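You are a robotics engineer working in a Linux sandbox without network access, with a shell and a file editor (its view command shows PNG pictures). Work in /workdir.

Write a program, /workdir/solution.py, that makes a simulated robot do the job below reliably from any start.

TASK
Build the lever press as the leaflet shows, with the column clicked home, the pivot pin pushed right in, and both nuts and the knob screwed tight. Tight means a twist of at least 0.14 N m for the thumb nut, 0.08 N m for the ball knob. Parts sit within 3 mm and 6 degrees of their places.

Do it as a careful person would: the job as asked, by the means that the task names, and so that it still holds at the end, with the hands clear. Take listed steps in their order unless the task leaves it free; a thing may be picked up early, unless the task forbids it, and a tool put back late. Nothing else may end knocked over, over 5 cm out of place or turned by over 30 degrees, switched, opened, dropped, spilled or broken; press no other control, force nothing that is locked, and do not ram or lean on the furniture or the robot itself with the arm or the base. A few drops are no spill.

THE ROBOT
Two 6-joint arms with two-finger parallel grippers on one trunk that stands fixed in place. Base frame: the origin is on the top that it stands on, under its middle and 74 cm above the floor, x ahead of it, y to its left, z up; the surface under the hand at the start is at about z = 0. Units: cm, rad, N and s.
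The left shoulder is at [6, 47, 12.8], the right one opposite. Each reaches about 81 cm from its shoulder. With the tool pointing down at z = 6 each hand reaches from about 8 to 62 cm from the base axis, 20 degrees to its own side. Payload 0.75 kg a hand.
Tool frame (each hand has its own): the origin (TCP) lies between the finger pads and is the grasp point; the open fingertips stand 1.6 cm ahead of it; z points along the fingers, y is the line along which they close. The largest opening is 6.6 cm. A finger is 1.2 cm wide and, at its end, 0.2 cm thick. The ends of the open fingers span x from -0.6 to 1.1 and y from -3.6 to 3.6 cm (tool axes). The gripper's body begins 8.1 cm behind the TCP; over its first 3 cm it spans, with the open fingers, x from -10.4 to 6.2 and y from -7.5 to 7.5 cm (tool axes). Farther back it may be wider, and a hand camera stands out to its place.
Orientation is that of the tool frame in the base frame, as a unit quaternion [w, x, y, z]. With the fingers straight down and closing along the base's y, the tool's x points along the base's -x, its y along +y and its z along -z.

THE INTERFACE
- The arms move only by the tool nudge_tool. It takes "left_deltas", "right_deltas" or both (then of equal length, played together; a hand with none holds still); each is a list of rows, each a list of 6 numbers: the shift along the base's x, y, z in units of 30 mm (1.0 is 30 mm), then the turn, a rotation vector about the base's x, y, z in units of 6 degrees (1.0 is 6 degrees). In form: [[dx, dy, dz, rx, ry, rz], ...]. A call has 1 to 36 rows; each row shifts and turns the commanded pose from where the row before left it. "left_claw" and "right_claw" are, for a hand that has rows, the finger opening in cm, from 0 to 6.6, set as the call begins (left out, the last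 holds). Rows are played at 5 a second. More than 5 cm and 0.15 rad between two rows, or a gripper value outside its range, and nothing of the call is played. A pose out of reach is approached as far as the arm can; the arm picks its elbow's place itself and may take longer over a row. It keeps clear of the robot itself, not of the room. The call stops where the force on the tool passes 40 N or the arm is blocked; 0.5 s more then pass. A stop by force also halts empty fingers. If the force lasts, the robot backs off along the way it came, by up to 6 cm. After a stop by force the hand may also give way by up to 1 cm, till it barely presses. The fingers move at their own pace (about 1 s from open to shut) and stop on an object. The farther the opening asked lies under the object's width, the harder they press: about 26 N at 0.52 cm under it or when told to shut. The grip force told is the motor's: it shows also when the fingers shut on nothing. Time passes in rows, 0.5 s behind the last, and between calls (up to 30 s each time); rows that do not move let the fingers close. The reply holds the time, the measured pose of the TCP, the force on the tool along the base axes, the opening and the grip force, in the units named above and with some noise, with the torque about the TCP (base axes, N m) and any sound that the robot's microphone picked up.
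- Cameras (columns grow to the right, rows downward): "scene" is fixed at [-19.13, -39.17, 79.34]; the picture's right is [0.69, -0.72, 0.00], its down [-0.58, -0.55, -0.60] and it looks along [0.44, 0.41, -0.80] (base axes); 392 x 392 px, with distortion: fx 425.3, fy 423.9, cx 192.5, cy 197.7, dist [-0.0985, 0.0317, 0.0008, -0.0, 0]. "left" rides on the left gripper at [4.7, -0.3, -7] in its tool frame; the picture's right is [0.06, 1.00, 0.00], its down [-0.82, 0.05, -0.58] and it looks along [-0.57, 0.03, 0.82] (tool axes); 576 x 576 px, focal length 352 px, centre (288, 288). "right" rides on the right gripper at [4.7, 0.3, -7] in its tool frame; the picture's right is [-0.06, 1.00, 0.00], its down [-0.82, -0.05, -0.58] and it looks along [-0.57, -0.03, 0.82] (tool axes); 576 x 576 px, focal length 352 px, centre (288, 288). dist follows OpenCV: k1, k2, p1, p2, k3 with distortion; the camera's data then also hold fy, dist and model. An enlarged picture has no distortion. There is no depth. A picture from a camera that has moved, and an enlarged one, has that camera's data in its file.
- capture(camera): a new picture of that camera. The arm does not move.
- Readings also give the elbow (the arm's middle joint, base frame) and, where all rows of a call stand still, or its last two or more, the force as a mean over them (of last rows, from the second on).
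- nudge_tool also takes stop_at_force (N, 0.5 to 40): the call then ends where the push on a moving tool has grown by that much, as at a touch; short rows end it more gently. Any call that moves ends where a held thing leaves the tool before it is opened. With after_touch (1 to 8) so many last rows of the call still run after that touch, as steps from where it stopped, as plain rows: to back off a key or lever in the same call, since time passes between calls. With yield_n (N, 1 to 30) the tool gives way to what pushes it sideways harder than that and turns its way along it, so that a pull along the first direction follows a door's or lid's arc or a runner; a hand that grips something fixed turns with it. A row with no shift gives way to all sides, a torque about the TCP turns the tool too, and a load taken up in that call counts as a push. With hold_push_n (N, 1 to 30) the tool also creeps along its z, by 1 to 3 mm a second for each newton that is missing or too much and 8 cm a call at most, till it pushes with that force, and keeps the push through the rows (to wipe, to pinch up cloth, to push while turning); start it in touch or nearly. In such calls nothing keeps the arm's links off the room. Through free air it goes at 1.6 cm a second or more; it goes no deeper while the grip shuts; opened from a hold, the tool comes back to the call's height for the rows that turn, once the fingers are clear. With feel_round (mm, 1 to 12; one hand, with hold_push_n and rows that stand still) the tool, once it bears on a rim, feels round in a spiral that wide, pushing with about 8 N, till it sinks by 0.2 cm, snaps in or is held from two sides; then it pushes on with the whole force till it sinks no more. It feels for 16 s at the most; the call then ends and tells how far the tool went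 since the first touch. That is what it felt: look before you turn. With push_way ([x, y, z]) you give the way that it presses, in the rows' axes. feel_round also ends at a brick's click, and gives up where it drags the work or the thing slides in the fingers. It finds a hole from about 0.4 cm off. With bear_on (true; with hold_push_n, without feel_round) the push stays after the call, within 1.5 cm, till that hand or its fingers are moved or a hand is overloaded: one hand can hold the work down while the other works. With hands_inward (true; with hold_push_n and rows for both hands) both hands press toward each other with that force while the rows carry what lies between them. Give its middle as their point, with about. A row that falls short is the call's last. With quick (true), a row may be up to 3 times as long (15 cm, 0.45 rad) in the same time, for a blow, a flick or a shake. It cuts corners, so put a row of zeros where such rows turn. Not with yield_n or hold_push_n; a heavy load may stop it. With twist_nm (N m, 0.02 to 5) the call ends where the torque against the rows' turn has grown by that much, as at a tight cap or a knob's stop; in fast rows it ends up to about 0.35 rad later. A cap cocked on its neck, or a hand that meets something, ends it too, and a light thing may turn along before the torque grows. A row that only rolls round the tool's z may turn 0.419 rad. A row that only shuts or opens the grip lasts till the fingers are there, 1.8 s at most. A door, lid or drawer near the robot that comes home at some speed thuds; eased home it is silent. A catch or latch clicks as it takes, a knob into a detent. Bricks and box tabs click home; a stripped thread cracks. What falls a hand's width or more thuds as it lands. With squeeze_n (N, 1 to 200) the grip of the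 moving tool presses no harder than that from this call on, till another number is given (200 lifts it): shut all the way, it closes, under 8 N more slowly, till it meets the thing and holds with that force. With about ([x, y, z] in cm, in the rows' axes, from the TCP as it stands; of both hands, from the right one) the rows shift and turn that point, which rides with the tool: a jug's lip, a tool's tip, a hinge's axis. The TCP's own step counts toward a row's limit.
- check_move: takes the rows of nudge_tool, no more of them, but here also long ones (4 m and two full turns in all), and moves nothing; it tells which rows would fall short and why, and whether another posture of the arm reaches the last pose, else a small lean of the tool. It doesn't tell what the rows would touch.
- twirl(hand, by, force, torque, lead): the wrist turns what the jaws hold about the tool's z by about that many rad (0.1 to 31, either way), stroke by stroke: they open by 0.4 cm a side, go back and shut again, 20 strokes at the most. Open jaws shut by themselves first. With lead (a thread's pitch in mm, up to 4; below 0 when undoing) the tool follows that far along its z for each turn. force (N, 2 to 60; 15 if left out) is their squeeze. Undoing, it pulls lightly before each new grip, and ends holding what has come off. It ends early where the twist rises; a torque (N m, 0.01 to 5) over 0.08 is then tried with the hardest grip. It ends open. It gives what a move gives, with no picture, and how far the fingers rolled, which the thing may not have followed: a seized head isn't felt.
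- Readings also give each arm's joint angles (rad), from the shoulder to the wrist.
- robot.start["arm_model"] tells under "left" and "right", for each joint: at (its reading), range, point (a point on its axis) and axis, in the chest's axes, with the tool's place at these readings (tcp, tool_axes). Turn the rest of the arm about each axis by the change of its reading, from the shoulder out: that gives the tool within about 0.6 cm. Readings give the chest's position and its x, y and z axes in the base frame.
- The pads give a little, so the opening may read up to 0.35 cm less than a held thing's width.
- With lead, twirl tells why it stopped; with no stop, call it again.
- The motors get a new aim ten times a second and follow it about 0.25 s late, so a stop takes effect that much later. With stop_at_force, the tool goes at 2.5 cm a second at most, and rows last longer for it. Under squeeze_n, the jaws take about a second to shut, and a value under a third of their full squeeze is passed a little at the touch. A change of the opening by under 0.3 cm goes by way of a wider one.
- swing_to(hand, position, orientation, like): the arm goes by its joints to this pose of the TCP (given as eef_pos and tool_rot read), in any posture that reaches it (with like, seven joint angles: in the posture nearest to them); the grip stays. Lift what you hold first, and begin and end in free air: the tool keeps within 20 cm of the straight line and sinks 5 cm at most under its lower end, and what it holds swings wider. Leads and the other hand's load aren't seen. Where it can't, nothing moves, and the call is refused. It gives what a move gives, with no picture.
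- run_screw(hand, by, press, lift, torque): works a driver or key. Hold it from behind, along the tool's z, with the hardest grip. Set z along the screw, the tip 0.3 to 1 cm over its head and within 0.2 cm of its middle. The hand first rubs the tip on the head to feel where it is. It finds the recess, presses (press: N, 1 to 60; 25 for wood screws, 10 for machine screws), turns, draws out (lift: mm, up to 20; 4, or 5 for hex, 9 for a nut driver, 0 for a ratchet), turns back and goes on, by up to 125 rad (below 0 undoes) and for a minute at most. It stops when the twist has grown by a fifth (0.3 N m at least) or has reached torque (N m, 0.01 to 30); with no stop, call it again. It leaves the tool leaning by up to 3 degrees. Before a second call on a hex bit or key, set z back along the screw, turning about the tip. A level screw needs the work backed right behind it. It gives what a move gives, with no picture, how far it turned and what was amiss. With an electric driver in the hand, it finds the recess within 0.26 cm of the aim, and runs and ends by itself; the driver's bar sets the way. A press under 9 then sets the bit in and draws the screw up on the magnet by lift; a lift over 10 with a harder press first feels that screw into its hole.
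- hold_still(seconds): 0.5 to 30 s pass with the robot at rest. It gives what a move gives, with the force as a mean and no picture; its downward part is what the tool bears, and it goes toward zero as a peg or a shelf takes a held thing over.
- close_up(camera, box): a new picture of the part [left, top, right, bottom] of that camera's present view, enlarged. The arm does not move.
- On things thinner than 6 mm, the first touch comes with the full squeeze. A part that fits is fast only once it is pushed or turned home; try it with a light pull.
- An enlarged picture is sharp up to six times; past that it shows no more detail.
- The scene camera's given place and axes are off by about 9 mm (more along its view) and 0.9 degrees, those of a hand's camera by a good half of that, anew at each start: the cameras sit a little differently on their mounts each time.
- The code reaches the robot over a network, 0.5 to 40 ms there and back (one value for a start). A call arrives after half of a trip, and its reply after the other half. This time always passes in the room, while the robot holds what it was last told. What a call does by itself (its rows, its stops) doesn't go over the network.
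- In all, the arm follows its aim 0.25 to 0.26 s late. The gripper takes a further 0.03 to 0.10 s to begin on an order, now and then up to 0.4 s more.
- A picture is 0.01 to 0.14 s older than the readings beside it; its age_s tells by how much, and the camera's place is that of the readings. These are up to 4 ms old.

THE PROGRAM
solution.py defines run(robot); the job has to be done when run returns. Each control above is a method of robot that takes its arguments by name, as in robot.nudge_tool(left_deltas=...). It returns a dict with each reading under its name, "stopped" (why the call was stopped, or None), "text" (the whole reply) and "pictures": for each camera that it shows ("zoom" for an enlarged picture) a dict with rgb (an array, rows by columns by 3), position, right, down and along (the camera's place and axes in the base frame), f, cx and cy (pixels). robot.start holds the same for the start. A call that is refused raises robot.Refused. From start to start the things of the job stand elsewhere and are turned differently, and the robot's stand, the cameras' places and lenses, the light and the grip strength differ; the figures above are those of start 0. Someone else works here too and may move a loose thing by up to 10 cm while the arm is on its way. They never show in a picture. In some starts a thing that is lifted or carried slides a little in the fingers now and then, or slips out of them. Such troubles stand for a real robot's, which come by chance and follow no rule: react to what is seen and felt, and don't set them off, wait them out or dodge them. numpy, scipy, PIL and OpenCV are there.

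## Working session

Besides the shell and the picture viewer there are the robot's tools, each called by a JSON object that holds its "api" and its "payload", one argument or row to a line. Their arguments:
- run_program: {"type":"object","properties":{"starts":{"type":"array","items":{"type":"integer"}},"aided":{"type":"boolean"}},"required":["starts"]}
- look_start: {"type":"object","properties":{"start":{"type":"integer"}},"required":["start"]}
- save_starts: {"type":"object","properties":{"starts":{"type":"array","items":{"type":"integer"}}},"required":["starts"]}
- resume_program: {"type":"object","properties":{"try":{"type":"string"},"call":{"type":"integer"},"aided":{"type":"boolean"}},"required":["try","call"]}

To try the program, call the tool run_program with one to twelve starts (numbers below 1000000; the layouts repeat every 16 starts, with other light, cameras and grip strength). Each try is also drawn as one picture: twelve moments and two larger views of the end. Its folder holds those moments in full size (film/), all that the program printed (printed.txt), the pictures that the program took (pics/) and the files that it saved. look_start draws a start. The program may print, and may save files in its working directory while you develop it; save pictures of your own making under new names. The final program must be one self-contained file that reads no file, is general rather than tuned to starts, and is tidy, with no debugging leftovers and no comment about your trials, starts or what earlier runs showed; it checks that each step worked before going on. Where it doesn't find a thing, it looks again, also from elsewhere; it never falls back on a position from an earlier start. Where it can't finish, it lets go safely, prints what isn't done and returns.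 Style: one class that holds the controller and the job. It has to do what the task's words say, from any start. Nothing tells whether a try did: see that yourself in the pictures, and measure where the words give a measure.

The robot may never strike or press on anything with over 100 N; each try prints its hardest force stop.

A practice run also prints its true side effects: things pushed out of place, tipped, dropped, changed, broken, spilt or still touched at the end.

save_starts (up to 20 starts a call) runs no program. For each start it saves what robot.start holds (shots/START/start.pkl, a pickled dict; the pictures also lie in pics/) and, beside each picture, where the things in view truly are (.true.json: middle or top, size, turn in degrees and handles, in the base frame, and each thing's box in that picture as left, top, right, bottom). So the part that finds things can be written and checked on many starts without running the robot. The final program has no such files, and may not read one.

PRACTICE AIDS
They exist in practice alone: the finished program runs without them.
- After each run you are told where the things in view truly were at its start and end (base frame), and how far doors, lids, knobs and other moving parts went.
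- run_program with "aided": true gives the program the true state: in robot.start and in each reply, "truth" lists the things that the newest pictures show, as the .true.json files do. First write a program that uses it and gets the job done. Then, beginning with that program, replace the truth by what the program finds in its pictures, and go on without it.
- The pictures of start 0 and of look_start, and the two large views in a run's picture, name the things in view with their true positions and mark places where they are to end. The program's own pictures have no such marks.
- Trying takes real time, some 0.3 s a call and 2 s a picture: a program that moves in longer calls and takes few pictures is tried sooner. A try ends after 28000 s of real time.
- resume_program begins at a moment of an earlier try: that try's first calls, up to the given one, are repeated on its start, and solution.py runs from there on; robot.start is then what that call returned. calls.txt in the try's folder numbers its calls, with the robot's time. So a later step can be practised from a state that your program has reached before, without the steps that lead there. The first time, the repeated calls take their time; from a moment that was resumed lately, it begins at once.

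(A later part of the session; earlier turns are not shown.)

```bash
cd /workdir && cat src/a_geom.py src/b_kit.py
```

```text
from types import SimpleNamespace

import cv2
import numpy as np
from scipy.spatial import ConvexHull
from scipy.spatial.transform import Rotation

# A plain record that equals only itself.
Bag = type("Bag", (SimpleNamespace,), {"__eq__": object.__eq__, "__hash__": object.__hash__})

# ---------------------------------------------------------------- frames (cm, rad)

PI = np.pi
DEG = PI / 180
X, Y, Z = np.eye(3)
norm = np.linalg.norm


def rot(vector):
    return cv2.Rodrigues(np.asarray(vector, float))[0]


def rotvec(matrix):
    return Rotation.from_matrix(matrix[..., :3, :3]).as_rotvec()


def frame(position=(0, 0, 0), axes=np.eye(3)):
    pose = np.eye(4)
    pose[:3, :3], pose[:3, 3] = axes, position
    return pose


def turn(vector):
    return frame(axes=rot(vector))


def inv(pose):
    return frame(-pose[:3, 3] @ pose[:3, :3], pose[:3, :3].T)


def carry(pose, points):
    return np.asarray(points, float) @ pose[:3, :3].T + pose[:3, 3]


def step(twist):
    return frame(twist[:3], rot(twist[3:]))


def twist_of(pose):
    return np.concatenate([pose[..., :3, 3], rotvec(pose)], -1)


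def adjoint(pose):
    """Takes a twist in the pose's own frame to the frame that the pose is given in."""
    axes = pose[:3, :3]
    return np.block([[axes, np.cross(np.eye(3), pose[:3, 3]) @ axes], [np.zeros((3, 3)), axes]])


def unit(vectors):
    return vectors / np.maximum(norm(vectors, axis=-1, keepdims=True), 1e-12)


def wrap(angle, period=2 * PI):
    return (angle + period / 2) % period - period / 2


def heading(pose):
    return np.arctan2(pose[1, 0], pose[0, 0])


def swing(start, end):
    """The shortest rotation that takes one direction to another, as a vector."""
    axis = np.cross(start, end)
    return unit(axis) * np.arctan2(norm(axis), start @ end)


# ---------------------------------------------------------------- solid models

def square(x, y, *levels):
    """Corners of stacked rectangles, each given as (z, half length, half width)."""
    return np.array([(x + i * a, y + j * b, z) for z, a, b in levels for i in (-1, 1) for j in (-1, 1)])


def lathe(x, y, *levels, sides=28):
    """Corners of stacked circles, each given as (z, radius)."""
    angles = np.arange(sides) * 2 * PI / sides
    return np.array([(x + r * np.cos(a), y + r * np.sin(a), z) for z, r in levels for a in angles])


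def crosswise(x, z, *levels):
    """A lathed solid along y."""
    return lathe(x, z, *levels)[:, [0, 2, 1]]


def slab(outline, half):
    """An outline in x and z, given a thickness along y."""
    return np.array([(x, y, z) for x, z in outline for y in (-half, half)])


def block(x, y, a, b, low, high, radius=0.0):
    """A box with rounded edges."""
    core = square(x, y, (low + radius, a - radius, b - radius), (high - radius, a - radius, b - radius))
    arc = np.array([(np.cos(t), np.sin(t), 0) for t in np.radians([0, 20, 45, 70, 90])])
    rounds = np.vstack([np.roll(arc, k, 1) for k in range(3)]) * radius
    return np.unique(np.vstack([c + rounds * np.sign(c - core.mean(0)) for c in core]).round(6), axis=0)


def make_shape(solids, holes=(), spacing=0.15, ball=None):
    """A union of convex solids less convex holes, with sample points along all of its edges."""
    planes, rows = [], []
    for index, corners in enumerate([*solids, *holes]):
        hull = ConvexHull(corners)
        planes.append(hull.equations[np.unique(hull.equations.round(4) + 0.0, axis=0, return_index=True)[1]])
        side = 1 if index < len(solids) else -1
        for face, others in enumerate(hull.neighbors):
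            for k, other in enumerate(others):
                one, two = hull.equations[[face, other], :3]
                if other < face or one @ two > 0.9999:
                    continue
                a, b = corners[np.delete(hull.simplices[face], k)]
                length = norm(b - a)
                middle = unit(one + two)
                crease = 1.0 if one @ two < 0.88 else 0.3 * (length > 0.5 and np.sort(abs(middle))[1] > 0.7 and one @ two < 0.95)
                if not crease and length < 0.15:
                    continue
                count = max(1, round(length / spacing))
                for t in (np.arange(count) + 0.5) / count:
                    rows.append([*a + (b - a) * t, *(b - a) / length, *one, *two, *middle * side,
                                 crease, length / count, index])
    rows = np.array(rows)
    corners = np.vstack(solids)
    shape = Bag(solids=list(solids), planes=np.vstack(planes), starts=np.cumsum([0] + [len(p) for p in planes[:-1]]),
                ball=ball, corners=corners[ConvexHull(corners).vertices], low=corners.min(0), high=corners.max(0))
    shape.middle, shape.radius = (shape.low + shape.high) / 2, norm(shape.high - shape.low) / 2
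    across = np.cross(rows[:, 3:6], rows[:, 12:15])
    filled = sum(inside(shape, rows[:, :3] + 0.012 * (np.cos(a) * rows[:, 12:15] + np.sin(a) * across)).astype(int)
                 for a in (np.arange(24) + 0.37) * PI / 12)
    real = (filled > 0) & (filled < 23) & ((abs(filled - 12) > 1) | (rows[:, 15] < 1))
    shape.edges = rows[real & ((rows[:, 15] == 1) | (rows[:, 17] < len(solids)))]
    skin = np.vstack([corners, rows[rows[:, 17] < len(solids), :3]])
    shape.skin = skin[np.unique((skin / (4 * spacing)).round() + 0.0, axis=0, return_index=True)[1]]
    scatter = np.random.default_rng(0).uniform(shape.low, shape.high, (400, 3))
    shape.core = scatter[inside(shape, scatter)][:80]
    return shape


def depths(shape, points):
    """How far the points lie outside each solid and hole (below zero within it)."""
    return np.maximum.reduceat(points @ shape.planes[:, :3].T + shape.planes[:, 3], shape.starts, axis=1)


def inside(shape, points):
    within, count = depths(shape, points) < 0, len(shape.solids)
    return within[:, :count].any(1) & ~within[:, count:].any(1)


def hides(shape, points, eye):
    """Whether the shape lies between each point and the eye (all in the shape's frame)."""
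    span = norm(eye - points, axis=1)[:, None]
    rate = (eye - points) / span @ shape.planes[:, :3].T
    rate[abs(rate) < 1e-9] = 1e-9
    cut = -(points @ shape.planes[:, :3].T + shape.planes[:, 3]) / rate
    enter = np.maximum(np.maximum.reduceat(np.where(rate < 0, cut, -1e9), shape.starts, axis=1), 0.04)
    leave = np.minimum(np.minimum.reduceat(np.where(rate > 0, cut, 1e9), shape.starts, axis=1), span)
    count = len(shape.solids)
    probe = np.hstack([enter[:, :count], leave[:, count:]])[:, :, None] + 0.01
    within = (probe > enter[:, None]) & (probe < leave[:, None])
    return (within[..., :count].any(2) & ~within[..., count:].any(2)).any(1)


def gaps(bodies, obstacles, far=4.0):
    """The free distance from the bodies to each obstacle; both are lists of shapes with their poses."""
    result = np.full(len(obstacles), far)
    middles = np.array([carry(pose, shape.middle) for shape, pose in obstacles])
    radii = np.array([shape.radius for shape, _ in obstacles])
    for shape, pose in bodies:
        for k in np.flatnonzero(norm(middles - carry(pose, shape.middle), axis=1) < radii + shape.radius + far):
            other, between = obstacles[k][0], inv(obstacles[k][1]) @ pose
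            middle = carry(between, shape.middle)
            if norm(middle - np.clip(middle, other.low, other.high)) < shape.radius + far:
                result[k] = min(result[k], depths(other, carry(between, shape.skin))[:, :len(other.solids)].min(),
                                depths(shape, carry(inv(between), other.skin))[:, :len(shape.solids)].min())
    return result


# ---------------------------------------------------------------- the kit

def bore(x, y, radius, low, high, chamfer):
    """A round hole with a chamfered mouth."""
    return [lathe(x, y, (low, radius), (high - chamfer, radius)),
            lathe(x, y, (high - chamfer, radius), (high, radius + chamfer))]


def pocket(x, a, b, low, high, chamfer):
    """A rectangular hole with a chamfered mouth."""
    return [square(x, 0, (low, a, b), (high - chamfer, a, b)),
            square(x, 0, (high - chamfer, a, b), (high, a + chamfer, b + chamfer))]


def pin_hole(x, z, half):
    """A hole along y, chamfered at both ends."""
    return [crosswise(x, z, (0.1 - half, 0.415), (half - 0.1, 0.415)),
            *(crosswise(x, z, (s * (half - 0.1), 0.415), (s * half, 0.515)) for s in (-1, 1))]


SHAPES = {
    "base": make_shape(
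        [block(0, 0, 9.5, 4.8, 0, 1.4, 0.3), block(-6, 0, 2.2, 2.2, 1.25, 3.8, 0.13), block(6.45, 0, 0.8, 3.6, 1.3, 2.75, 0.1),
         *(lathe(0.5, y, (1.2, 0.29), (3.6, 0.29), (3.7, 0.2)) for y in (-3.2, 3.2))],
        pocket(-6, 1.22, 1.22, 1.4, 3.8, 0.16) + pocket(6.45, 0.27, 2.83, 1.4, 2.75, 0.13), 0.25),
    "plate": make_shape([block(0, 0, 2, 4.4, 0, 1)],
                        pocket(0, 1.13, 1.83, 0, 1, 0.1) + bore(0, -3.2, 0.34, 0, 1, 0.1) + bore(0, 3.2, 0.34, 0, 1, 0.1)),
    "nut": make_shape([lathe(0, 0, (0.4, 1.1), (1.3, 1.1), (1.4, 1.06)), lathe(0, 0, (0, 0.7), (0.4, 0.7))],
                      bore(0, 0, 0.34, 0, 1.4, 0.08)),
    "nest": make_shape([square(0, 0, (0, 1.04, 1.74), (0.06, 1.1, 1.8), (2.33, 1.1, 1.8))],
                       pocket(0, 0.34, 1.35, 1.2, 2.33, 0.06)),
    "guard": make_shape([square(0, 0, (0, 0.24, 2.8), (5.6, 0.24, 2.8), (6, 0.24, 2.4))]),
    "column": make_shape([square(0, 0, (0, 1.15, 1.15), (0.05, 1.2, 1.2), (9, 1.2, 1.2)),
                          square(0, 0, (9, 0.8, 0.8), (11.08, 0.8, 0.8), (11.23, 0.66, 0.66))]),
    "head": make_shape(
        [block(3.25, 0, 5.05, 1.7, 0, 2.4, 0.08), block(2.7, 0, 1.1, 0.635, 2.4, 6.8),
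         *(block(2.7, y, 1.1, 0.3825, 2.3, 8.8, 0.1) for y in (-1.0175, 1.0175))],
        [block(0, 0, 0.825, 0.825, 0, 2.4)] + bore(6.5, 0, 0.925, 0, 2.4, 0.12) + pin_hole(2.7, 7.6, 1.4), 0.2),
    "bush": make_shape([lathe(0, 0, (0, 0.83), (0.07, 0.9), (2.4, 0.9)), lathe(0, 0, (2.4, 1.3), (3.2, 1.3)),
                        lathe(0, 0, (3.2, 0.645), (3.7, 0.645))], bore(0, 0, 0.54, 0, 3.7, 0.08)),
    "spring": make_shape([lathe(0, 0, (0, 1), (2.2, 1))], [lathe(0, 0, (0, 0.77), (2.2, 0.77))]),
    "ram": make_shape([lathe(0, 0, (0, 0.4), (0.1, 0.5), (8.6, 0.5)), lathe(0, 0, (8.6, 1.1), (9.6, 1.1))]),
    "lever": make_shape(
        [slab([(-2.2, 0), (-1.23, 0), (-1.13, 0.4), (-1.13, 2), (-2.2, 2)], 0.6), block(0, 0, 1.13, 0.6, 0.4, 2),
         slab([(1.13, 0.4), (1.23, 0), (5.3, 0), (10.8, 1.1), (10.8, 2), (1.13, 2)], 0.6),
         lathe(9.95, 0, (2, 0.39), (3.1, 0.39), (3.2, 0.3))], pin_hole(0, 1.2, 0.6)),
    "pin": make_shape([lathe(0, 0, (-1.8, 1), (0, 1), sides=6)[:, [0, 2, 1]],
                       crosswise(0, 0, (0, 0.4), (2.88, 0.4), (3.1, 0.25))]),
    "knob": make_shape([lathe(0, 0, *((1.22 + 1.5 * np.sin(a), 1.5 * np.cos(a)) for a in np.linspace(-0.95, 1.45, 9)), sides=16)],
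                       ball=(1.22 * Z, 1.5)),
    "holder": make_shape([block(-2.6, 0, 2.2, 3.6, 0, 3), block(2.2, 0, 2.6, 3.6, 0, 1.58)],
                         [lathe(-2.6, 0, (0.4, 0.65), (3, 0.65)), block(2.6, 0, 0.4, 2.97, 0.4, 1.58)], 0.25),
    "leaflet": make_shape([slab([(-9.65, 0.2), (4.5, 26.5), (4.8, 26.35), (-9.35, 0.05)], 21)], spacing=0.5),
}


def grip(point, across, width, tilt=0):
    """Where the pads meet a part, the line along which they close (None for any), and the tool's best tilt."""
    return Bag(point=np.array(point, float), across=across, width=width, tilt=tilt * DEG)


def kind(colour, turns, grips=(), host=None, places=(), depth=0.0, way=-Z, camera=None, rests=(-Z,)):
    """A part: its turns of symmetry (0 if round), its places on its host, how deep and which way it goes in,
    the side of the host from which that is best watched, and the directions in which it can lie on the table."""
    return Bag(colour=colour, turns=turns, grips=grips, host=host, places=[frame(p) for p in places],
               depth=depth, way=way, camera=camera, rests=rests)


KINDS = {
    "base": kind("green", 1, [grip((-6, 0, 2.3), X, 4.4)]),
    "plate": kind("dark", 2, [grip((0, y, 0.8), X, 4) for y in (0, 2.4, -2.4)]
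                  + [grip((0, y, 0.8), Y, 2.6) for y in (3.1, -3.1)], "base", [(0.5, 0, 1.4)], 2.3),
    "nut": kind("steel", 0, [grip((0, 0, 1), None, 2.2)], "plate", [(0, -3.2, 1), (0, 3.2, 1)], 1.3),
    "nest": kind("yellow", 2, [grip((0, 0, 1.95), X, 2.2), grip((0, 0, 1.95), Y, 3.6)], "plate", [(0, 0, 0)], 1.0),
    "guard": kind("yellow", 2, [grip((0, 0, 5), X, 0.5)], "base", [(6.45, 0, 1.4)], 1.4),
    "column": kind("steel", 4, [grip((0, 0, 9.8), X, 1.6)], "base", [(-6, 0, 1.4)], 2.4, camera=-X),
    "head": kind("green", 1, [grip((2.7, 0, 7.4), Y, 2.8)], "column", [(0, 0, 9)], 2.25, camera=-X),
    "bush": kind("yellow", 0, [grip((0, 0, 3.1), None, 2.6)], "head", [(6.5, 0, 0)], 2.4, camera=X),
    "spring": kind("blue", 0, [grip((0, 0, 1.4), None, 2)], "bush", [(0, 0, 3.2)], 0.5, camera=X),
    "ram": kind("steel", 0, [grip((0, 0, 9.2), None, 2.2)], "bush", [(0, 0, -3.2)], 8.6, camera=X),
    "lever": kind("red", 1, [grip((3.8, 0, 1.2), Y, 1.2)], "head", [(2.7, 0, 6.4)], 2.0, camera=-X),
    "pin": kind("steel", 1, [grip((0, -1.1, 0.05), X, 2, 15)], "head", [(2.7, -1.4, 7.6)], 3.1, way=Y, camera=-Y),
    "knob": kind("dark", 0, [grip((0, 0, 1.3), None, 3)], "lever", [(9.95, 0, 2)], 1.2, camera=X),
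    "holder": kind("wood", 1),
    "leaflet": kind("steel", 1),
}
PLAINEST_FIRST = "base leaflet head lever holder ram guard spring nest bush knob plate column pin nut".split()
TWISTS = {"nut": 0.14, "knob": 0.08}
IN_HOLDER = {"ram": frame((-2.6, 0, 0.4)), "guard": frame((2.6, 0, 0.4))}


def resting(shape, down, yaw, place):
    """The pose of a shape that lies on the table with its middle over that place."""
    axes = rot(Z * yaw) @ (rot(X * PI) if down[2] > 0.99 else rot(swing(down, -Z)))
    return frame([*(place[:2] - (axes @ shape.middle)[:2]), -(shape.corners @ axes[2]).min()], axes)
```

```bash
cd /workdir && cat src/d_arm.py src/e_control.py
```

```text
# ---------------------------------------------------------------- the robot's body and kinematics

UPPER, FORE, HAND, CRANK = np.hypot(30, 5.95), 30.0, 19.99, np.arctan2(5.95, 30)
LOWEST = np.array([-2.9, -1.6, 0.62, -2.8, 0.3, -2.95])
HIGHEST = np.array([2.9, 1.15, 2.9, 2.8, 2.12, 2.95])
MIDDLE = np.array([0.9, 0.1, 1.5, 0, 1.5, 0])
PACE = np.array([0.06, 0.05, 0.07, 0.09, 0.09, 0.11])
ARM_SPREAD = np.array([0.008, 0.008, 0.008, 0.04, 0.04, 0.04, *[0.006] * 6, 0.4, 0.25, 0.3, 0.005, 0.005])
MOUNT_SPREAD = np.array([0.35, 0.35, 0.5, 0.006, 0.006, 0.006])
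SLACK = np.array([0.06, 0.06, 0.06, 0.003, 0.003, 0.003])
HOLD_SPREAD = np.array([0.1, 0.03, 0.1, 0.012, 0.03, 0.012])
STIFFNESS = np.array([120, 130, 550, 60, 150, 30]) * 145
PAD = np.array([0.3, 0, 1.0])

FINGERS = [make_shape([np.array([(x, s * y, z) for z, xs, ys in [(1.6, (-0.1, 0.89), (0, 0.18)), (-5, (-2.45, 2.26), (0.644, 2.91))]
                                 for x in xs for y in ys])], spacing=0.2) for s in (-1, 1)]
CARRIAGE = make_shape([block(0.2, 0, 3.2, 1.6, -8.2, -5)], spacing=0.4)
PALM = make_shape([block(0, 0, 2.5, 7.6, -10.5, -8.1), block(4.5, 0, 1.9, 2.2, -12, -6.6),
                   block(-6.8, 0, 5, 3.2, -15, -9.5), block(0, 0, 4, 4, -24, -10)], spacing=0.4)
LINK = make_shape([block(0, 0, 4.5, 4.5, -3, 32)], spacing=0.8)
FOOT = make_shape([lathe(0, 0, (0, 11), (1.2, 11), sides=12), lathe(0, 0, (0, 7.6), (17, 7.6), sides=12),
                   block(-10.5, 0, 9, 4, 0, 5.2)], spacing=0.6)
POST = make_shape([lathe(0, 0, (0, 5.6), (4.2, 5.6), (8, 4), (11.5, 3), sides=12),
                   np.vstack([lathe(0, 0, (11, 2.3), sides=8), lathe(-20, 0, (55, 2.5), sides=8)])], spacing=0.5)
TABLE = make_shape([block(27.5, 0, 44.5, 60, -10, 0)], spacing=10)
WORKTOP = Bag(solids=[square(30, 0, (0, 40, 60))])


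def links(arm, joints):
    """Frames of the upper arm, the forearm and the tool, and the joints' axes."""
    waist = rot(Z * arm.side * joints[0])
    upper = frame(arm.shoulder, waist @ rot(Y * (joints[1] + CRANK)))
    fore = frame(carry(upper, Z * UPPER), waist @ rot(Y * (joints[1] + joints[2])))
    rolled = fore[:3, :3] @ rot(Z * arm.side * joints[3])
    hand = rolled @ rot(Y * joints[4]) @ rot(Z * arm.side * joints[5])
    tool = frame(carry(fore, Z * FORE) + hand[:, 2] * HAND, hand)
    axes = [arm.side * Z, waist[:, 1], waist[:, 1], arm.side * rolled[:, 2], rolled[:, 1], arm.side * hand[:, 2]]
    return upper, fore, tool, np.array(axes)


def forward(arm, joints):
    return links(arm, joints)[2]


def jacobian(arm, joints):
    """The tool's twist, in its own axes, for a turn of each joint."""
    _, fore, tool, axes = links(arm, joints)
    pivots = np.array([arm.shoulder] * 2 + [fore[:3, 3]] + [carry(fore, Z * FORE)] * 3)
    return np.hstack([np.cross(axes, tool[:3, 3] - pivots) @ tool[:3, :3], axes @ tool[:3, :3]]).T


def backward(arm, tool):
    """Joint angles for a tool pose, with the elbow up."""
    wrist = carry(tool, -Z * HAND) - arm.shoulder
    bend = np.arccos(np.clip((wrist @ wrist - UPPER ** 2 - FORE ** 2) / (2 * UPPER * FORE), -1, 1))
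    waist = np.arctan2(wrist[1], wrist[0])
    lean = np.arctan2(norm(wrist[:2]), wrist[2]) - np.arctan2(FORE * np.sin(bend), UPPER + FORE * np.cos(bend))
    hand = (rot(Z * waist) @ rot(Y * (lean + bend))).T @ tool[:3, :3]
    return np.array([arm.side * waist, lean - CRANK, bend + CRANK, arm.side * np.arctan2(hand[1, 2], hand[0, 2]),
                     np.arccos(np.clip(hand[2, 2], -1, 1)), arm.side * np.arctan2(hand[2, 1], -hand[2, 0])])


def stand(arm):
    """How the arm's foot is truly shifted and tilted. The errors are joint offsets, joint gains, shift and tilt."""
    return frame(arm.shoulder + arm.errors[12:15], rot([*arm.errors[15:17], 0])) @ frame(-arm.shoulder)


def true_joints(arm, joints):
    return joints + arm.errors[:6] + arm.errors[6:12] * (joints - MIDDLE)


def tool_at(arm, joints):
    """Where the tool truly is at these joint readings."""
    return stand(arm) @ forward(arm, true_joints(arm, joints))


def joints_for(arm, tool):
    """The joint readings that truly bring the tool to this pose."""
    return (backward(arm, inv(stand(arm)) @ tool) - arm.errors[:6] + arm.errors[6:12] * MIDDLE) / (1 + arm.errors[6:12])


def eye_jacobian(arm, joints):
    """The camera's twist, in its own axes, for a change of each error of the arm and of the mount."""
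    turning = adjoint(inv(arm.mount)) @ jacobian(arm, true_joints(arm, joints))
    footing = adjoint(inv(tool_at(arm, joints) @ arm.mount) @ frame(arm.shoulder))[:, :5]
    return np.hstack([turning, turning * (joints - MIDDLE), footing, np.eye(6)])


def in_range(joints):
    return bool(np.all((joints > LOWEST) & (joints < HIGHEST)))


def finger_bodies(tool, opening):
    return [(finger, tool @ frame(Y * side * opening / 2)) for finger, side in zip(FINGERS, (-1, 1))]


def hand_bodies(tool, opening):
    return [*finger_bodies(tool, opening), (PALM, tool),
            *((CARRIAGE, tool @ frame(Y * side * (opening / 2 + 1.6))) for side in (-1, 1))]


def arm_bodies(arm, joints):
    tool = tool_at(arm, joints)
    load = [(arm.load.shape, tool @ arm.hold)] if arm.load else []
    return [*hand_bodies(tool, arm.opening), (LINK, links(arm, joints)[1]), *load]


def polar_pose(arm, bearing, reach, height, lean=0, roll=0, bank=0):
    """A tool pose given round the shoulder; the angles are in degrees and the bearing grows toward the other arm."""
    outward = turn(Z * arm.side * bearing * DEG)
    attitude = turn(X * bank * DEG) @ turn(Y * (180 - lean) * DEG) @ turn(Z * arm.side * roll * DEG)
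    return frame(arm.shoulder * [1, 1, 0]) @ outward @ frame([reach, 0, height]) @ attitude


def drawn_in(arm, tool, height, reach):
    """Joint angles for the tool raised to that height and drawn within that reach, or nearer if it must be."""
    outward = (tool[:3, 3] - arm.shoulder) * [1, 1, 0]
    for radius in np.arange(min(reach, norm(outward)), 0, -1.0):
        joints = joints_for(arm, frame(unit(outward) * radius - outward + Z * max(height - tool[2, 3], 0)) @ tool)
        if joints[2] > LOWEST[2]:
            break
    return np.clip(joints, LOWEST, HIGHEST)


def joint_line(start, end, pace=1.0):
    count = int(np.max(abs(end - start) / PACE) / pace) + 1
    return list(np.linspace(start, end, count + 1)[1:])


def straight_line(arm, start, end, stride=1.2):
    """Joint angles along a straight move of the tool, about `stride` cm apart."""
    change = twist_of(inv(start) @ end)
    count = int(max(norm(change[:3]), 15 * norm(change[3:])) / stride) + 1
    return [joints_for(arm, start @ step(change * (k + 1) / count)) for k in range(count)]


def row_between(start, end):
    return np.array([*(end[:3, 3] - start[:3, 3]) / 3, *rotvec(end @ inv(start)) / (6 * DEG)])


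def servo_lead(joints, sense):
    """How far each motor's aim must lie from its joint, against weight and friction, when moving in that sense."""
    reach = UPPER * np.sin(joints[1] + CRANK) + FORE * np.sin(joints[1] + joints[2])
    weight = np.array([0, -0.63 * (reach - 8.5), -7, 0, 0, 0])
    friction = np.array([2, 4 + 0.28 * reach, 2, 2.5, 3, 1.5])
    return (weight + friction * sense) / 1000


# ---------------------------------------------------------------- the controller and the job

PARK = (30, 19, 27, -5)
SURVEY = [(62, 37, 25), (68, 38, 24, -5, -95), (64, 38, 24, 10, 95), (86, 29, 27, 0, -20), (125, 19, 27, -5),
          (95, 19, 27, -5), (65, 19, 27, -5), (42, 35, 26, 5, 15), (14, 36, 26, 5, -15), (0, 19, 27, -5), PARK]


class Setback(Exception):
    """A step did not work out and may be tried again."""


class PressBuilder:
    def __init__(self, robot):
        self.robot = robot
        start = robot.start
        self.arms = [Bag(name=name, side=side, shoulder=np.add(start["arm_model"][name]["point"][1], start["chest position"]),
                         errors=np.zeros(17), sense=np.zeros(6), bias=np.zeros(6), drag=np.zeros(6), load=None, claw=6.6)
                     for name, side in (("left", -1), ("right", 1))]
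        self.read(start)
        for arm in self.arms:
            arm.goal, arm.aim = arm.joints, forward(arm, arm.joints)
            picture = start["pictures"][arm.name]
            axes = rot(rotvec(np.column_stack([picture[key] for key in ("right", "down", "along")])))
            arm.mount = inv(arm.aim) @ frame(picture["position"], axes)
        self.things = [Bag(name=name, kind=entry, shape=SHAPES[name], pose=None, down=-Z, host=None, seat=seat)
                       for name, entry in KINDS.items() for seat in entry.places or [None]]
        self.body = [(POST, frame())] + [(FOOT, frame(arm.shoulder * [1, 1, 0])) for arm in self.arms]
        self.named = {thing.name: thing for thing in self.things}

    # ------------------------------------------------------------ moving the joints

    def read(self, reply):
        """Takes in the readings; the TCP's place refines the coarser joint angles."""
        self.reply = reply
        for arm in self.arms:
            coarse = np.delete(reply[f"{arm.name}_joint angles"], 2)
            tool = forward(arm, coarse)
            lever = tool[:3, :3] @ jacobian(arm, coarse)[:3]
            miss = reply[f"{arm.name}_eef_pos"] - tool[:3, 3]
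            arm.joints = coarse + lever.T @ np.linalg.solve(lever @ lever.T + 300 * np.eye(3), miss)
            arm.opening = reply[f"{arm.name}_width"]
            arm.tool = tool_at(arm, arm.joints)

    def play(self, arm, orders, **options):
        """Sends the motors' aims as rows."""
        rows = []
        for order in orders:
            aim, pieces = forward(arm, order), 2
            while pieces > 1:
                row = row_between(arm.aim, aim)
                pieces = int(max(norm(row[:3]), norm(row[3:])) / 1.4) + 1
                row = (row / pieces).round(2)
                rows.append(row.tolist())
                arm.aim = frame(arm.aim[:3, 3] + 3 * row[:3], rot(row[3:] * 6 * DEG) @ arm.aim[:3, :3])
        for first in range(0, len(rows), 36):
            self.read(self.robot.nudge_tool(**{f"{arm.name}_deltas": rows[first:first + 36],
                                               f"{arm.name}_claw": float(arm.claw)}, **options))
            if self.reply["stopped"]:
                arm.goal, arm.aim = arm.joints, forward(arm, arm.joints)
                raise Setback(f"the {arm.name} arm was stopped: {self.reply['stopped']}")

    def restart(self, arm):
        """Sets the motors' aim anew, where it is not known; the hand stays about where it is."""
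        arm.goal, arm.sense = arm.joints, np.zeros(6)
        arm.aim = forward(arm, arm.joints + servo_lead(arm.joints, arm.sense) + arm.bias)
        quaternion = np.roll(Rotation.from_matrix(arm.aim[:3, :3]).as_quat(), 1)
        self.read(self.robot.swing_to(hand=arm.name, position=arm.aim[:3, 3].tolist(), orientation=quaternion.tolist()))

    def allowed(self, arm, path):
        """Whether the robot would let the arm follow these joint angles."""
        poses = [arm.aim] + [forward(arm, joints) for joints in path[::-(len(path) // 30 + 1)][::-1]]
        try:
            reply = self.robot.check_move(**{f"{arm.name}_deltas": [row_between(*two).tolist() for two in zip(poses, poses[1:])]})
        except self.robot.Refused:
            return False
        return "fall short" not in reply["text"]

    def drive(self, arm, path, free=True, force=(0, 0, 0), **options):
        """Follows joint angles, leading each motor by its sag and friction; in free air it learns these."""
        orders, stroke = [], np.zeros(6)
        for joints in path:
            change = joints - arm.goal
            stroke = np.where(stroke * change < 0, change, stroke + change)
            arm.goal, arm.sense = joints, np.clip(arm.sense + change / 0.004, -1, 1)
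            press = force @ arm.tool[:3, :3] @ jacobian(arm, joints)[:3] / STIFFNESS
            orders.append(joints + servo_lead(joints, arm.sense) + arm.bias + arm.drag * arm.sense + press)
        self.play(arm, orders + orders[-1:], **options)
        if free:
            miss = np.clip(arm.goal - arm.joints, -0.03, 0.03) * (abs(stroke) > 0.009)
            arm.bias = arm.bias + 0.5 * miss
            arm.drag = np.clip(arm.drag + 0.2 * miss * arm.sense, -0.004, 0.008)

    def settle(self, arm, goal, point=PAD, within=(0.06, 0.15), back=Z, tries=8):
        """Brings a point of the tool within (sideways, upright) cm of its goal. The joints stick, so each try
        draws back and comes in afresh from the same side, with what the last one taught."""
        before = frame(0.9 * back) @ goal
        start, end = joints_for(arm, before), joints_for(arm, goal)
        across = unit(np.cross(Z, goal[:3, 3] - arm.shoulder))
        for count in range(tries + 1):
            miss, twist = carry(goal, point) - carry(arm.tool, point), rotvec(inv(goal) @ arm.tool)
            slack = 1 + 0.1 * count
            if norm(miss[:2]) < within[0] * slack and abs(miss[2]) < within[1] * slack and norm(twist) < 0.012 * slack:
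                return True
            aside = abs(miss @ across) > 0.6 * within[0] or abs(end - arm.joints)[[3, 5]].max() > 0.007
            away = start - 0.016 * np.where(end - start > -0.002, 1, -1) * [aside, 0.5, 1, aside, 1, aside]
            if count < tries:
                self.drive(arm, [away, away, start, start, *straight_line(arm, before, goal, 0.4)])
        return False

    def glide(self, arm, goal, stride=0.8, **options):
        """Moves the tool in a straight line."""
        self.drive(arm, straight_line(arm, tool_at(arm, arm.goal), goal, stride), **options)

    def set_claw(self, arm, opening, rows=4):
        arm.claw = min(opening, 6.6)
        self.read(self.robot.nudge_tool(**{f"{arm.name}_deltas": [[0] * 6] * rows, f"{arm.name}_claw": float(arm.claw)}))

    def travel(self, arm, goal):
        """Goes to a tool pose by the shortest of several ways, over or round things, that keeps clear of them."""
        other, end = self.arms[arm is self.arms[0]], joints_for(arm, goal)
        obstacles = self.scenery() + [(TABLE, frame())] + arm_bodies(other, other.joints)
        need = np.minimum(*(gaps(arm_bodies(arm, joints), obstacles, 3.0) for joints in (arm.joints, end))) - 0.3
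        paths = []
        for height, reach in [(h, r) for r in (70, 36, 24) for h in (0, 10, 15, 20, 25, 29, 33)]:
            stops = [arm.goal, *(drawn_in(arm, tool, height, r) for tool, r in
                                 ((arm.tool, 70), (arm.tool, reach), (goal, reach), (goal, 70))), end]
            paths.append([joints for a, b in zip(stops, stops[1:]) for joints in joint_line(a, b)])
        best = Bag(room=-1.5, path=None)
        for path in sorted(paths, key=len):
            room = 0.0
            for joints in path:
                left = gaps(arm_bodies(arm, joints), obstacles, 3.0)
                room = min(room, np.where(left < np.minimum(need, 0.8), -9, left - need).min())
                if room <= best.room:
                    break
            if room > best.room and self.allowed(arm, path):
                best = Bag(room=room, path=path)
                if room == 0:
                    break
        if best.path is None:
            raise Setback(f"the {arm.name} arm has no clear way")
        self.drive(arm, best.path)

    def park(self, arm):
        goal = polar_pose(arm, *PARK)
        if norm(arm.tool[:3, 3] - goal[:3, 3]) > 5:
            self.travel(arm, goal)
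```

```bash
cd /workdir && cat src/c_vision.py
```

```text
# ---------------------------------------------------------------- fitting models to pictures

def prepare(picture):
    """A picture with the brightness and colour channels in which edges are sought."""
    rgb = np.asarray(picture["rgb"])[..., :3]
    red, green, blue = np.moveaxis(np.log(rgb.astype(np.float32) + 20), 2, 0)
    channels = np.dstack([0.3 * red + 0.5 * green + 0.2 * blue, 0.8 * (red - green), 0.3 * (red + green) - 0.6 * blue])
    return Bag(rgb=rgb, f=picture["f"], centre=np.array([picture["cx"], picture["cy"]]) - 0.5,
               size=np.array(rgb.shape[1::-1]), channels=channels, blurred={})


def blurred(view, sigma):
    if sigma not in view.blurred:
        view.blurred[sigma] = cv2.GaussianBlur(view.channels, (0, 0), sigma)
    return view.blurred[sigma]


def project(view, points):
    return view.centre + view.f * points[..., :2] / np.maximum(points[..., 2:], 0.1)


def rays(view, pixels):
    flat = (np.asarray(pixels, float) - view.centre) / view.f
    return np.concatenate([flat, np.ones_like(flat[..., :1])], -1)


def sample(image, pixels):
    pixels = np.asarray(pixels, np.float32)
    return cv2.remap(image, pixels[..., 0], pixels[..., 1], cv2.INTER_LINEAR, borderMode=cv2.BORDER_REPLICATE)


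def screened(points, screens):
    """Which points (camera frame) lie behind one of the screens, each a shape with its pose."""
    result = np.zeros(len(points), bool)
    ways = unit(points)
    for shape, pose in screens:
        middle = carry(pose, shape.middle)
        near = ~result & (norm(np.cross(ways, middle), axis=1) < shape.radius)
        if near.any():
            back = inv(pose)
            result[near] = hides(shape, carry(back, points[near]), back[:3, 3])
    return result


def outline(view, shape, pose, screens=(), most=500):
    """The model's edge points that show in the picture, with their directions and weights."""
    eye = inv(pose)[:3, 3]
    if shape.ball:
        middle, radius = shape.ball
        way, distance = unit(eye - middle), norm(eye - middle)
        ring = lathe(0, 0, (0, 1), sides=72) @ rot(swing(Z, way)).T
        points = middle + way * radius ** 2 / distance + ring * radius * np.sqrt(max(1 - (radius / distance) ** 2, 0.01))
        along, weight, rim = np.cross(way, ring), np.full(72, radius * PI / 36), np.ones(72, bool)
        keep = points[:, 2] > 0
    else:
        edges = shape.edges
        rim = ((eye - edges[:, :3]) * edges[:, 6:9]).sum(1) * ((eye - edges[:, :3]) * edges[:, 9:12]).sum(1) < 0
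        points, along, weight = edges[:, :3], edges[:, 3:6], np.where(rim, 1, edges[:, 15]) * edges[:, 16]
        keep = weight > 0
        screens = [(shape, pose), *screens]
    seen = carry(pose, points)
    pixels = project(view, seen)
    keep = np.flatnonzero(keep & (seen[:, 2] > 1) & ((pixels > 3) & (pixels < view.size - 4)).all(1))
    stride = len(keep) // (2 * most) + 1
    keep = keep[::stride]
    keep = keep[~screened(seen[keep], screens)]
    slant = norm(np.cross(unit(points[keep] - eye), along[keep]), axis=1)
    return Bag(points=points[keep], along=along[keep], weight=weight[keep] * slant * stride, rim=rim[keep])


def trace(view, line, pose):
    """Pixels and normals of an outline, and how a twist of the model moves it along the normals."""
    points, along = carry(pose, line.points), line.along @ pose[:3, :3].T
    flat = points[:, :2] / points[:, 2:]
    normals = unit(along[:, :2] - flat * along[:, 2:])[:, ::-1] * [1, -1]
    shift = np.column_stack([normals, -(normals * flat).sum(1)]) * view.f / points[:, 2:] @ pose[:3, :3]
    return project(view, points), normals, np.hstack([shift, np.cross(line.points, shift)])


def saturate(contrast):
    return contrast ** 2 / (contrast ** 2 + 0.035 ** 2) * (0.7 + 0.3 * contrast / (contrast + 0.15))


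def edge_candidates(view, pixels, normals, reach, sigma):
    """Offsets and strengths of the best edges along each normal."""
    offsets = np.arange(-reach - 2, reach + 3, dtype=float)
    lines = pixels[:, None] + offsets[:, None] * normals[:, None]
    beside = normals[:, None, ::-1] * [1, -1] * sigma * 1.5
    profile = sum(sample(blurred(view, sigma), lines + k * beside) for k in (-1, 0, 1)) / 3
    slope = norm(profile[:, 2:] - profile[:, :-2], axis=2) * 1.25 * np.hypot(sigma, 1)
    before, here, after = slope[:, :-2], slope[:, 1:-1], slope[:, 2:]
    peak = np.where((here > before) & (here >= after), here, 0)
    place = offsets[2:-2] + np.clip(0.5 * (after - before) / np.maximum(2 * here - before - after, 1e-9), -0.5, 0.5)
    best = np.argsort(-peak, axis=1)[:, :5]
    return np.take_along_axis(place, best, 1), saturate(np.take_along_axis(peak, best, 1))


def edge_maps(view, low, high, shrink):
    """Edge strength in eight directions over a window of the picture, one cell per `shrink` pixels."""
    grid = np.stack(np.meshgrid(np.arange(low[0] - 1, high[0] + 1), np.arange(low[1] - 1, high[1] + 1)), -1) * shrink
    sigma = round(0.3 + 0.45 * shrink, 1)
    patch = sample(blurred(view, sigma), grid)
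    gain = 1.25 * np.hypot(sigma, 1) / shrink
    dx, dy = (patch[1:-1, 2:] - patch[1:-1, :-2]) * gain, (patch[2:, 1:-1] - patch[:-2, 1:-1]) * gain
    xx, xy, yy = (dx * dx).sum(2), (dx * dy).sum(2), (dy * dy).sum(2)
    strength = saturate(np.sqrt(xx + yy))
    maps = []
    for angle in np.arange(8) * PI / 8:
        c, s = np.cos(angle), np.sin(angle)
        maps.append(strength * (((c * c * xx + 2 * c * s * xy + s * s * yy) / (xx + yy + 1e-9)) ** 4 - 0.15))
    return np.array(maps, np.float32)


def slide(view, shape, poses, reach, screens=(), count=3):
    """Slides each pose's outline over the picture by up to `reach` cm and returns the best matches."""
    distance = carry(poses[0], shape.middle)[2]
    scale = view.f / distance
    shrink = max(1, round(max(scale * reach / 24, scale * shape.radius / 70)))
    cells = int(scale * reach / shrink) + 1
    traces = []
    for pose in poses:
        line = outline(view, shape, pose, screens, 130)
        if len(line.points) > 8:
            pixels, normals, _ = trace(view, line, pose)
            bins = np.round(np.arctan2(normals[:, 1], normals[:, 0]) * 8 / PI).astype(int) % 8
            traces.append((pose, np.round(pixels / shrink).astype(int), bins, line.weight / line.weight.sum()))
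    if not traces:
        return []
    every = np.vstack([t[1] for t in traces])
    low = every.min(0) - cells
    maps = edge_maps(view, low, every.max(0) + cells + 1, shrink)
    windows = np.lib.stride_tricks.sliding_window_view(maps, (2 * cells + 1,) * 2, (1, 2))
    found = []
    for pose, pixels, bins, weight in traces:
        corner = pixels - cells - low
        score = np.tensordot(weight.astype(np.float32), windows[bins, corner[:, 1], corner[:, 0]], 1)
        peaks = np.argwhere(score == cv2.dilate(score, np.ones((5, 5))))
        middle = carry(pose, shape.middle)
        for row, column in peaks[np.argsort(-score[tuple(peaks.T)])[:count]]:
            offset = np.array([column - cells, row - cells, 0]) * shrink * middle[2] / view.f
            found.append((score[row, column], frame(offset) @ pose))
    return [pose for _, pose in sorted(found, key=lambda f: -f[0])[:count]]


def snap(view, shape, pose, spread, screens=(), reach=0.3, anchor=None):
    """Pulls a model onto the edges within `reach` cm; `spread` (sigmas or a covariance) ties it to `anchor`."""
    anchor = pose if anchor is None else anchor
    spread = np.asarray(spread, float)
    tie = np.linalg.inv(spread) if spread.ndim == 2 else np.diag(spread ** -2)
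    scale = view.f / max(carry(pose, shape.middle)[2], 3)
    fine = np.hypot(0.6, 0.012 * scale)
    widths = np.geomspace(max(reach * scale / 2, 1.5 * fine), fine, 9)
    for stage in (widths[:3], widths[3:6], widths[6:]):
        line = outline(view, shape, pose, screens)
        if len(line.points) < 8:
            return Bag(pose=pose, information=np.zeros((6, 6)), score=0.0, length=0.0)
        pixels, normals, jacobian = trace(view, line, pose)
        places, strengths = edge_candidates(view, pixels, normals, int(2.5 * stage[0]) + 2, 1.6 if scale > 70 else 0.8)
        base, change = twist_of(inv(anchor) @ pose), np.zeros(6)
        for width in np.repeat(stage, 3):
            odds = strengths * np.exp(-0.5 * ((places - (jacobian @ change)[:, None]) / width) ** 2)
            share = odds * strengths / (odds.sum(1, keepdims=True) + 0.1) * line.weight[:, None] * 2 / (width * fine)
            information = jacobian.T * share.sum(1) @ jacobian
            change = np.linalg.solve(information + tie, jacobian.T @ (share * places).sum(1) - tie @ base)
        pose = pose @ step(change)
    miss = places - (jacobian @ change)[:, None]
    odds = strengths * np.exp(-0.5 * (miss / (1.5 * fine)) ** 2)
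    return Bag(pose=pose, information=information, score=odds.max(1) @ line.weight / line.weight.sum(),
               length=line.weight.sum(), checked=False)


def tempered(fit):
    """A fit's information, allowing for small faults of the model."""
    eye = inv(fit.pose)[:3, 3]
    faults = np.diag([0.02] * 3 + [0.006] * 3) ** 2
    faults[:3, :3] += np.outer(eye, eye) * 0.008 ** 2
    return np.linalg.solve(np.eye(6) + fit.information @ faults, fit.information)


def level_spread(pose, shift, spin):
    """The covariance of a thing that may slide and spin on the level."""
    up = np.outer(pose[2, :3], pose[2, :3])
    return np.block([[(np.eye(3) - up) * shift ** 2 + up * 0.01 ** 2, 0 * up], [0 * up, np.eye(3) * 0.002 ** 2 + up * spin ** 2]])


def along_ray(pose, point, eye, height):
    """Shifts a pose along the line of sight until one of its points is at that height."""
    way = carry(pose, point) - eye
    return frame(way * ((height - eye[2]) / min(way[2], -0.1) - 1)) @ pose


def grounded(shape, pose, down, eye):
    """The nearest pose that rests on the table and looks the same from the eye."""
    axes = rot(swing(pose[:3, :3] @ down, -Z)) @ pose[:3, :3]
    level = frame(carry(pose, shape.middle) - axes @ shape.middle, axes)
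    return along_ray(level, shape.middle, eye, ((shape.corners - shape.middle) @ down).max())


def half_turned(shape, pose):
    middle = carry(pose, shape.middle)
    return frame(middle, rot(Z * PI)) @ frame(-middle) @ pose


def silhouettes(view, bodies):
    """A mask of the bodies, which are given in the camera's frame."""
    mask = np.zeros(view.size[::-1], np.uint8)
    for shape, pose in bodies:
        for solid in shape.solids:
            points = carry(pose, solid)
            front, behind = points[points[:, 2] > 1], points[points[:, 2] <= 1]
            if len(front):
                cuts = [front + (point - front) * (front[:, 2:] - 1) / (front[:, 2:] - point[2]) for point in behind]
                cv2.fillConvexPoly(mask, cv2.convexHull(project(view, np.vstack([front, *cuts])).astype(np.int32)), 1)
    return mask


def coloured(values, colour):
    """Which channel values, taken relative to the table's, have that colour."""
    depth, hue = norm(values[..., 1:], axis=-1), np.arctan2(values[..., 2], values[..., 1]) / DEG % 360
    if colour == "steel":
        return depth < 0.15
    if colour == "dark":
        return (depth < 0.17) & (values[..., 0] < -0.3)
    low, high, least = {"red": (5, 36, 0.2), "wood": (46, 64, 0.18), "yellow": (62, 88, 0.22),
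                        "green": (155, 200, 0.1), "blue": (225, 262, 0.17)}[colour]
    return (hue > low) & (hue < high) & (depth > least)


def blobs(view, table, colour, free):
    """Middles and areas (pixels) of the patches of that colour within a mask; grey things show by their edges."""
    values = blurred(view, 0.8) - table
    mask = coloured(values, colour) & free
    if colour in ("steel", "dark"):
        sharp = abs(values[..., 0] - cv2.GaussianBlur(values[..., 0], (0, 0), 2.0))
        edgy = ((cv2.GaussianBlur(sharp, (0, 0), 1.0) > 0.016) & free).astype(np.uint8)
        mask &= cv2.morphologyEx(edgy, cv2.MORPH_CLOSE, np.ones((21, 21))) > 0
    mask = cv2.morphologyEx(mask.astype(np.uint8), cv2.MORPH_CLOSE, np.ones((5, 5)))
    _, _, stats, middles = cv2.connectedComponentsWithStats(mask)
    return middles[1:], stats[1:, cv2.CC_STAT_AREA]
```

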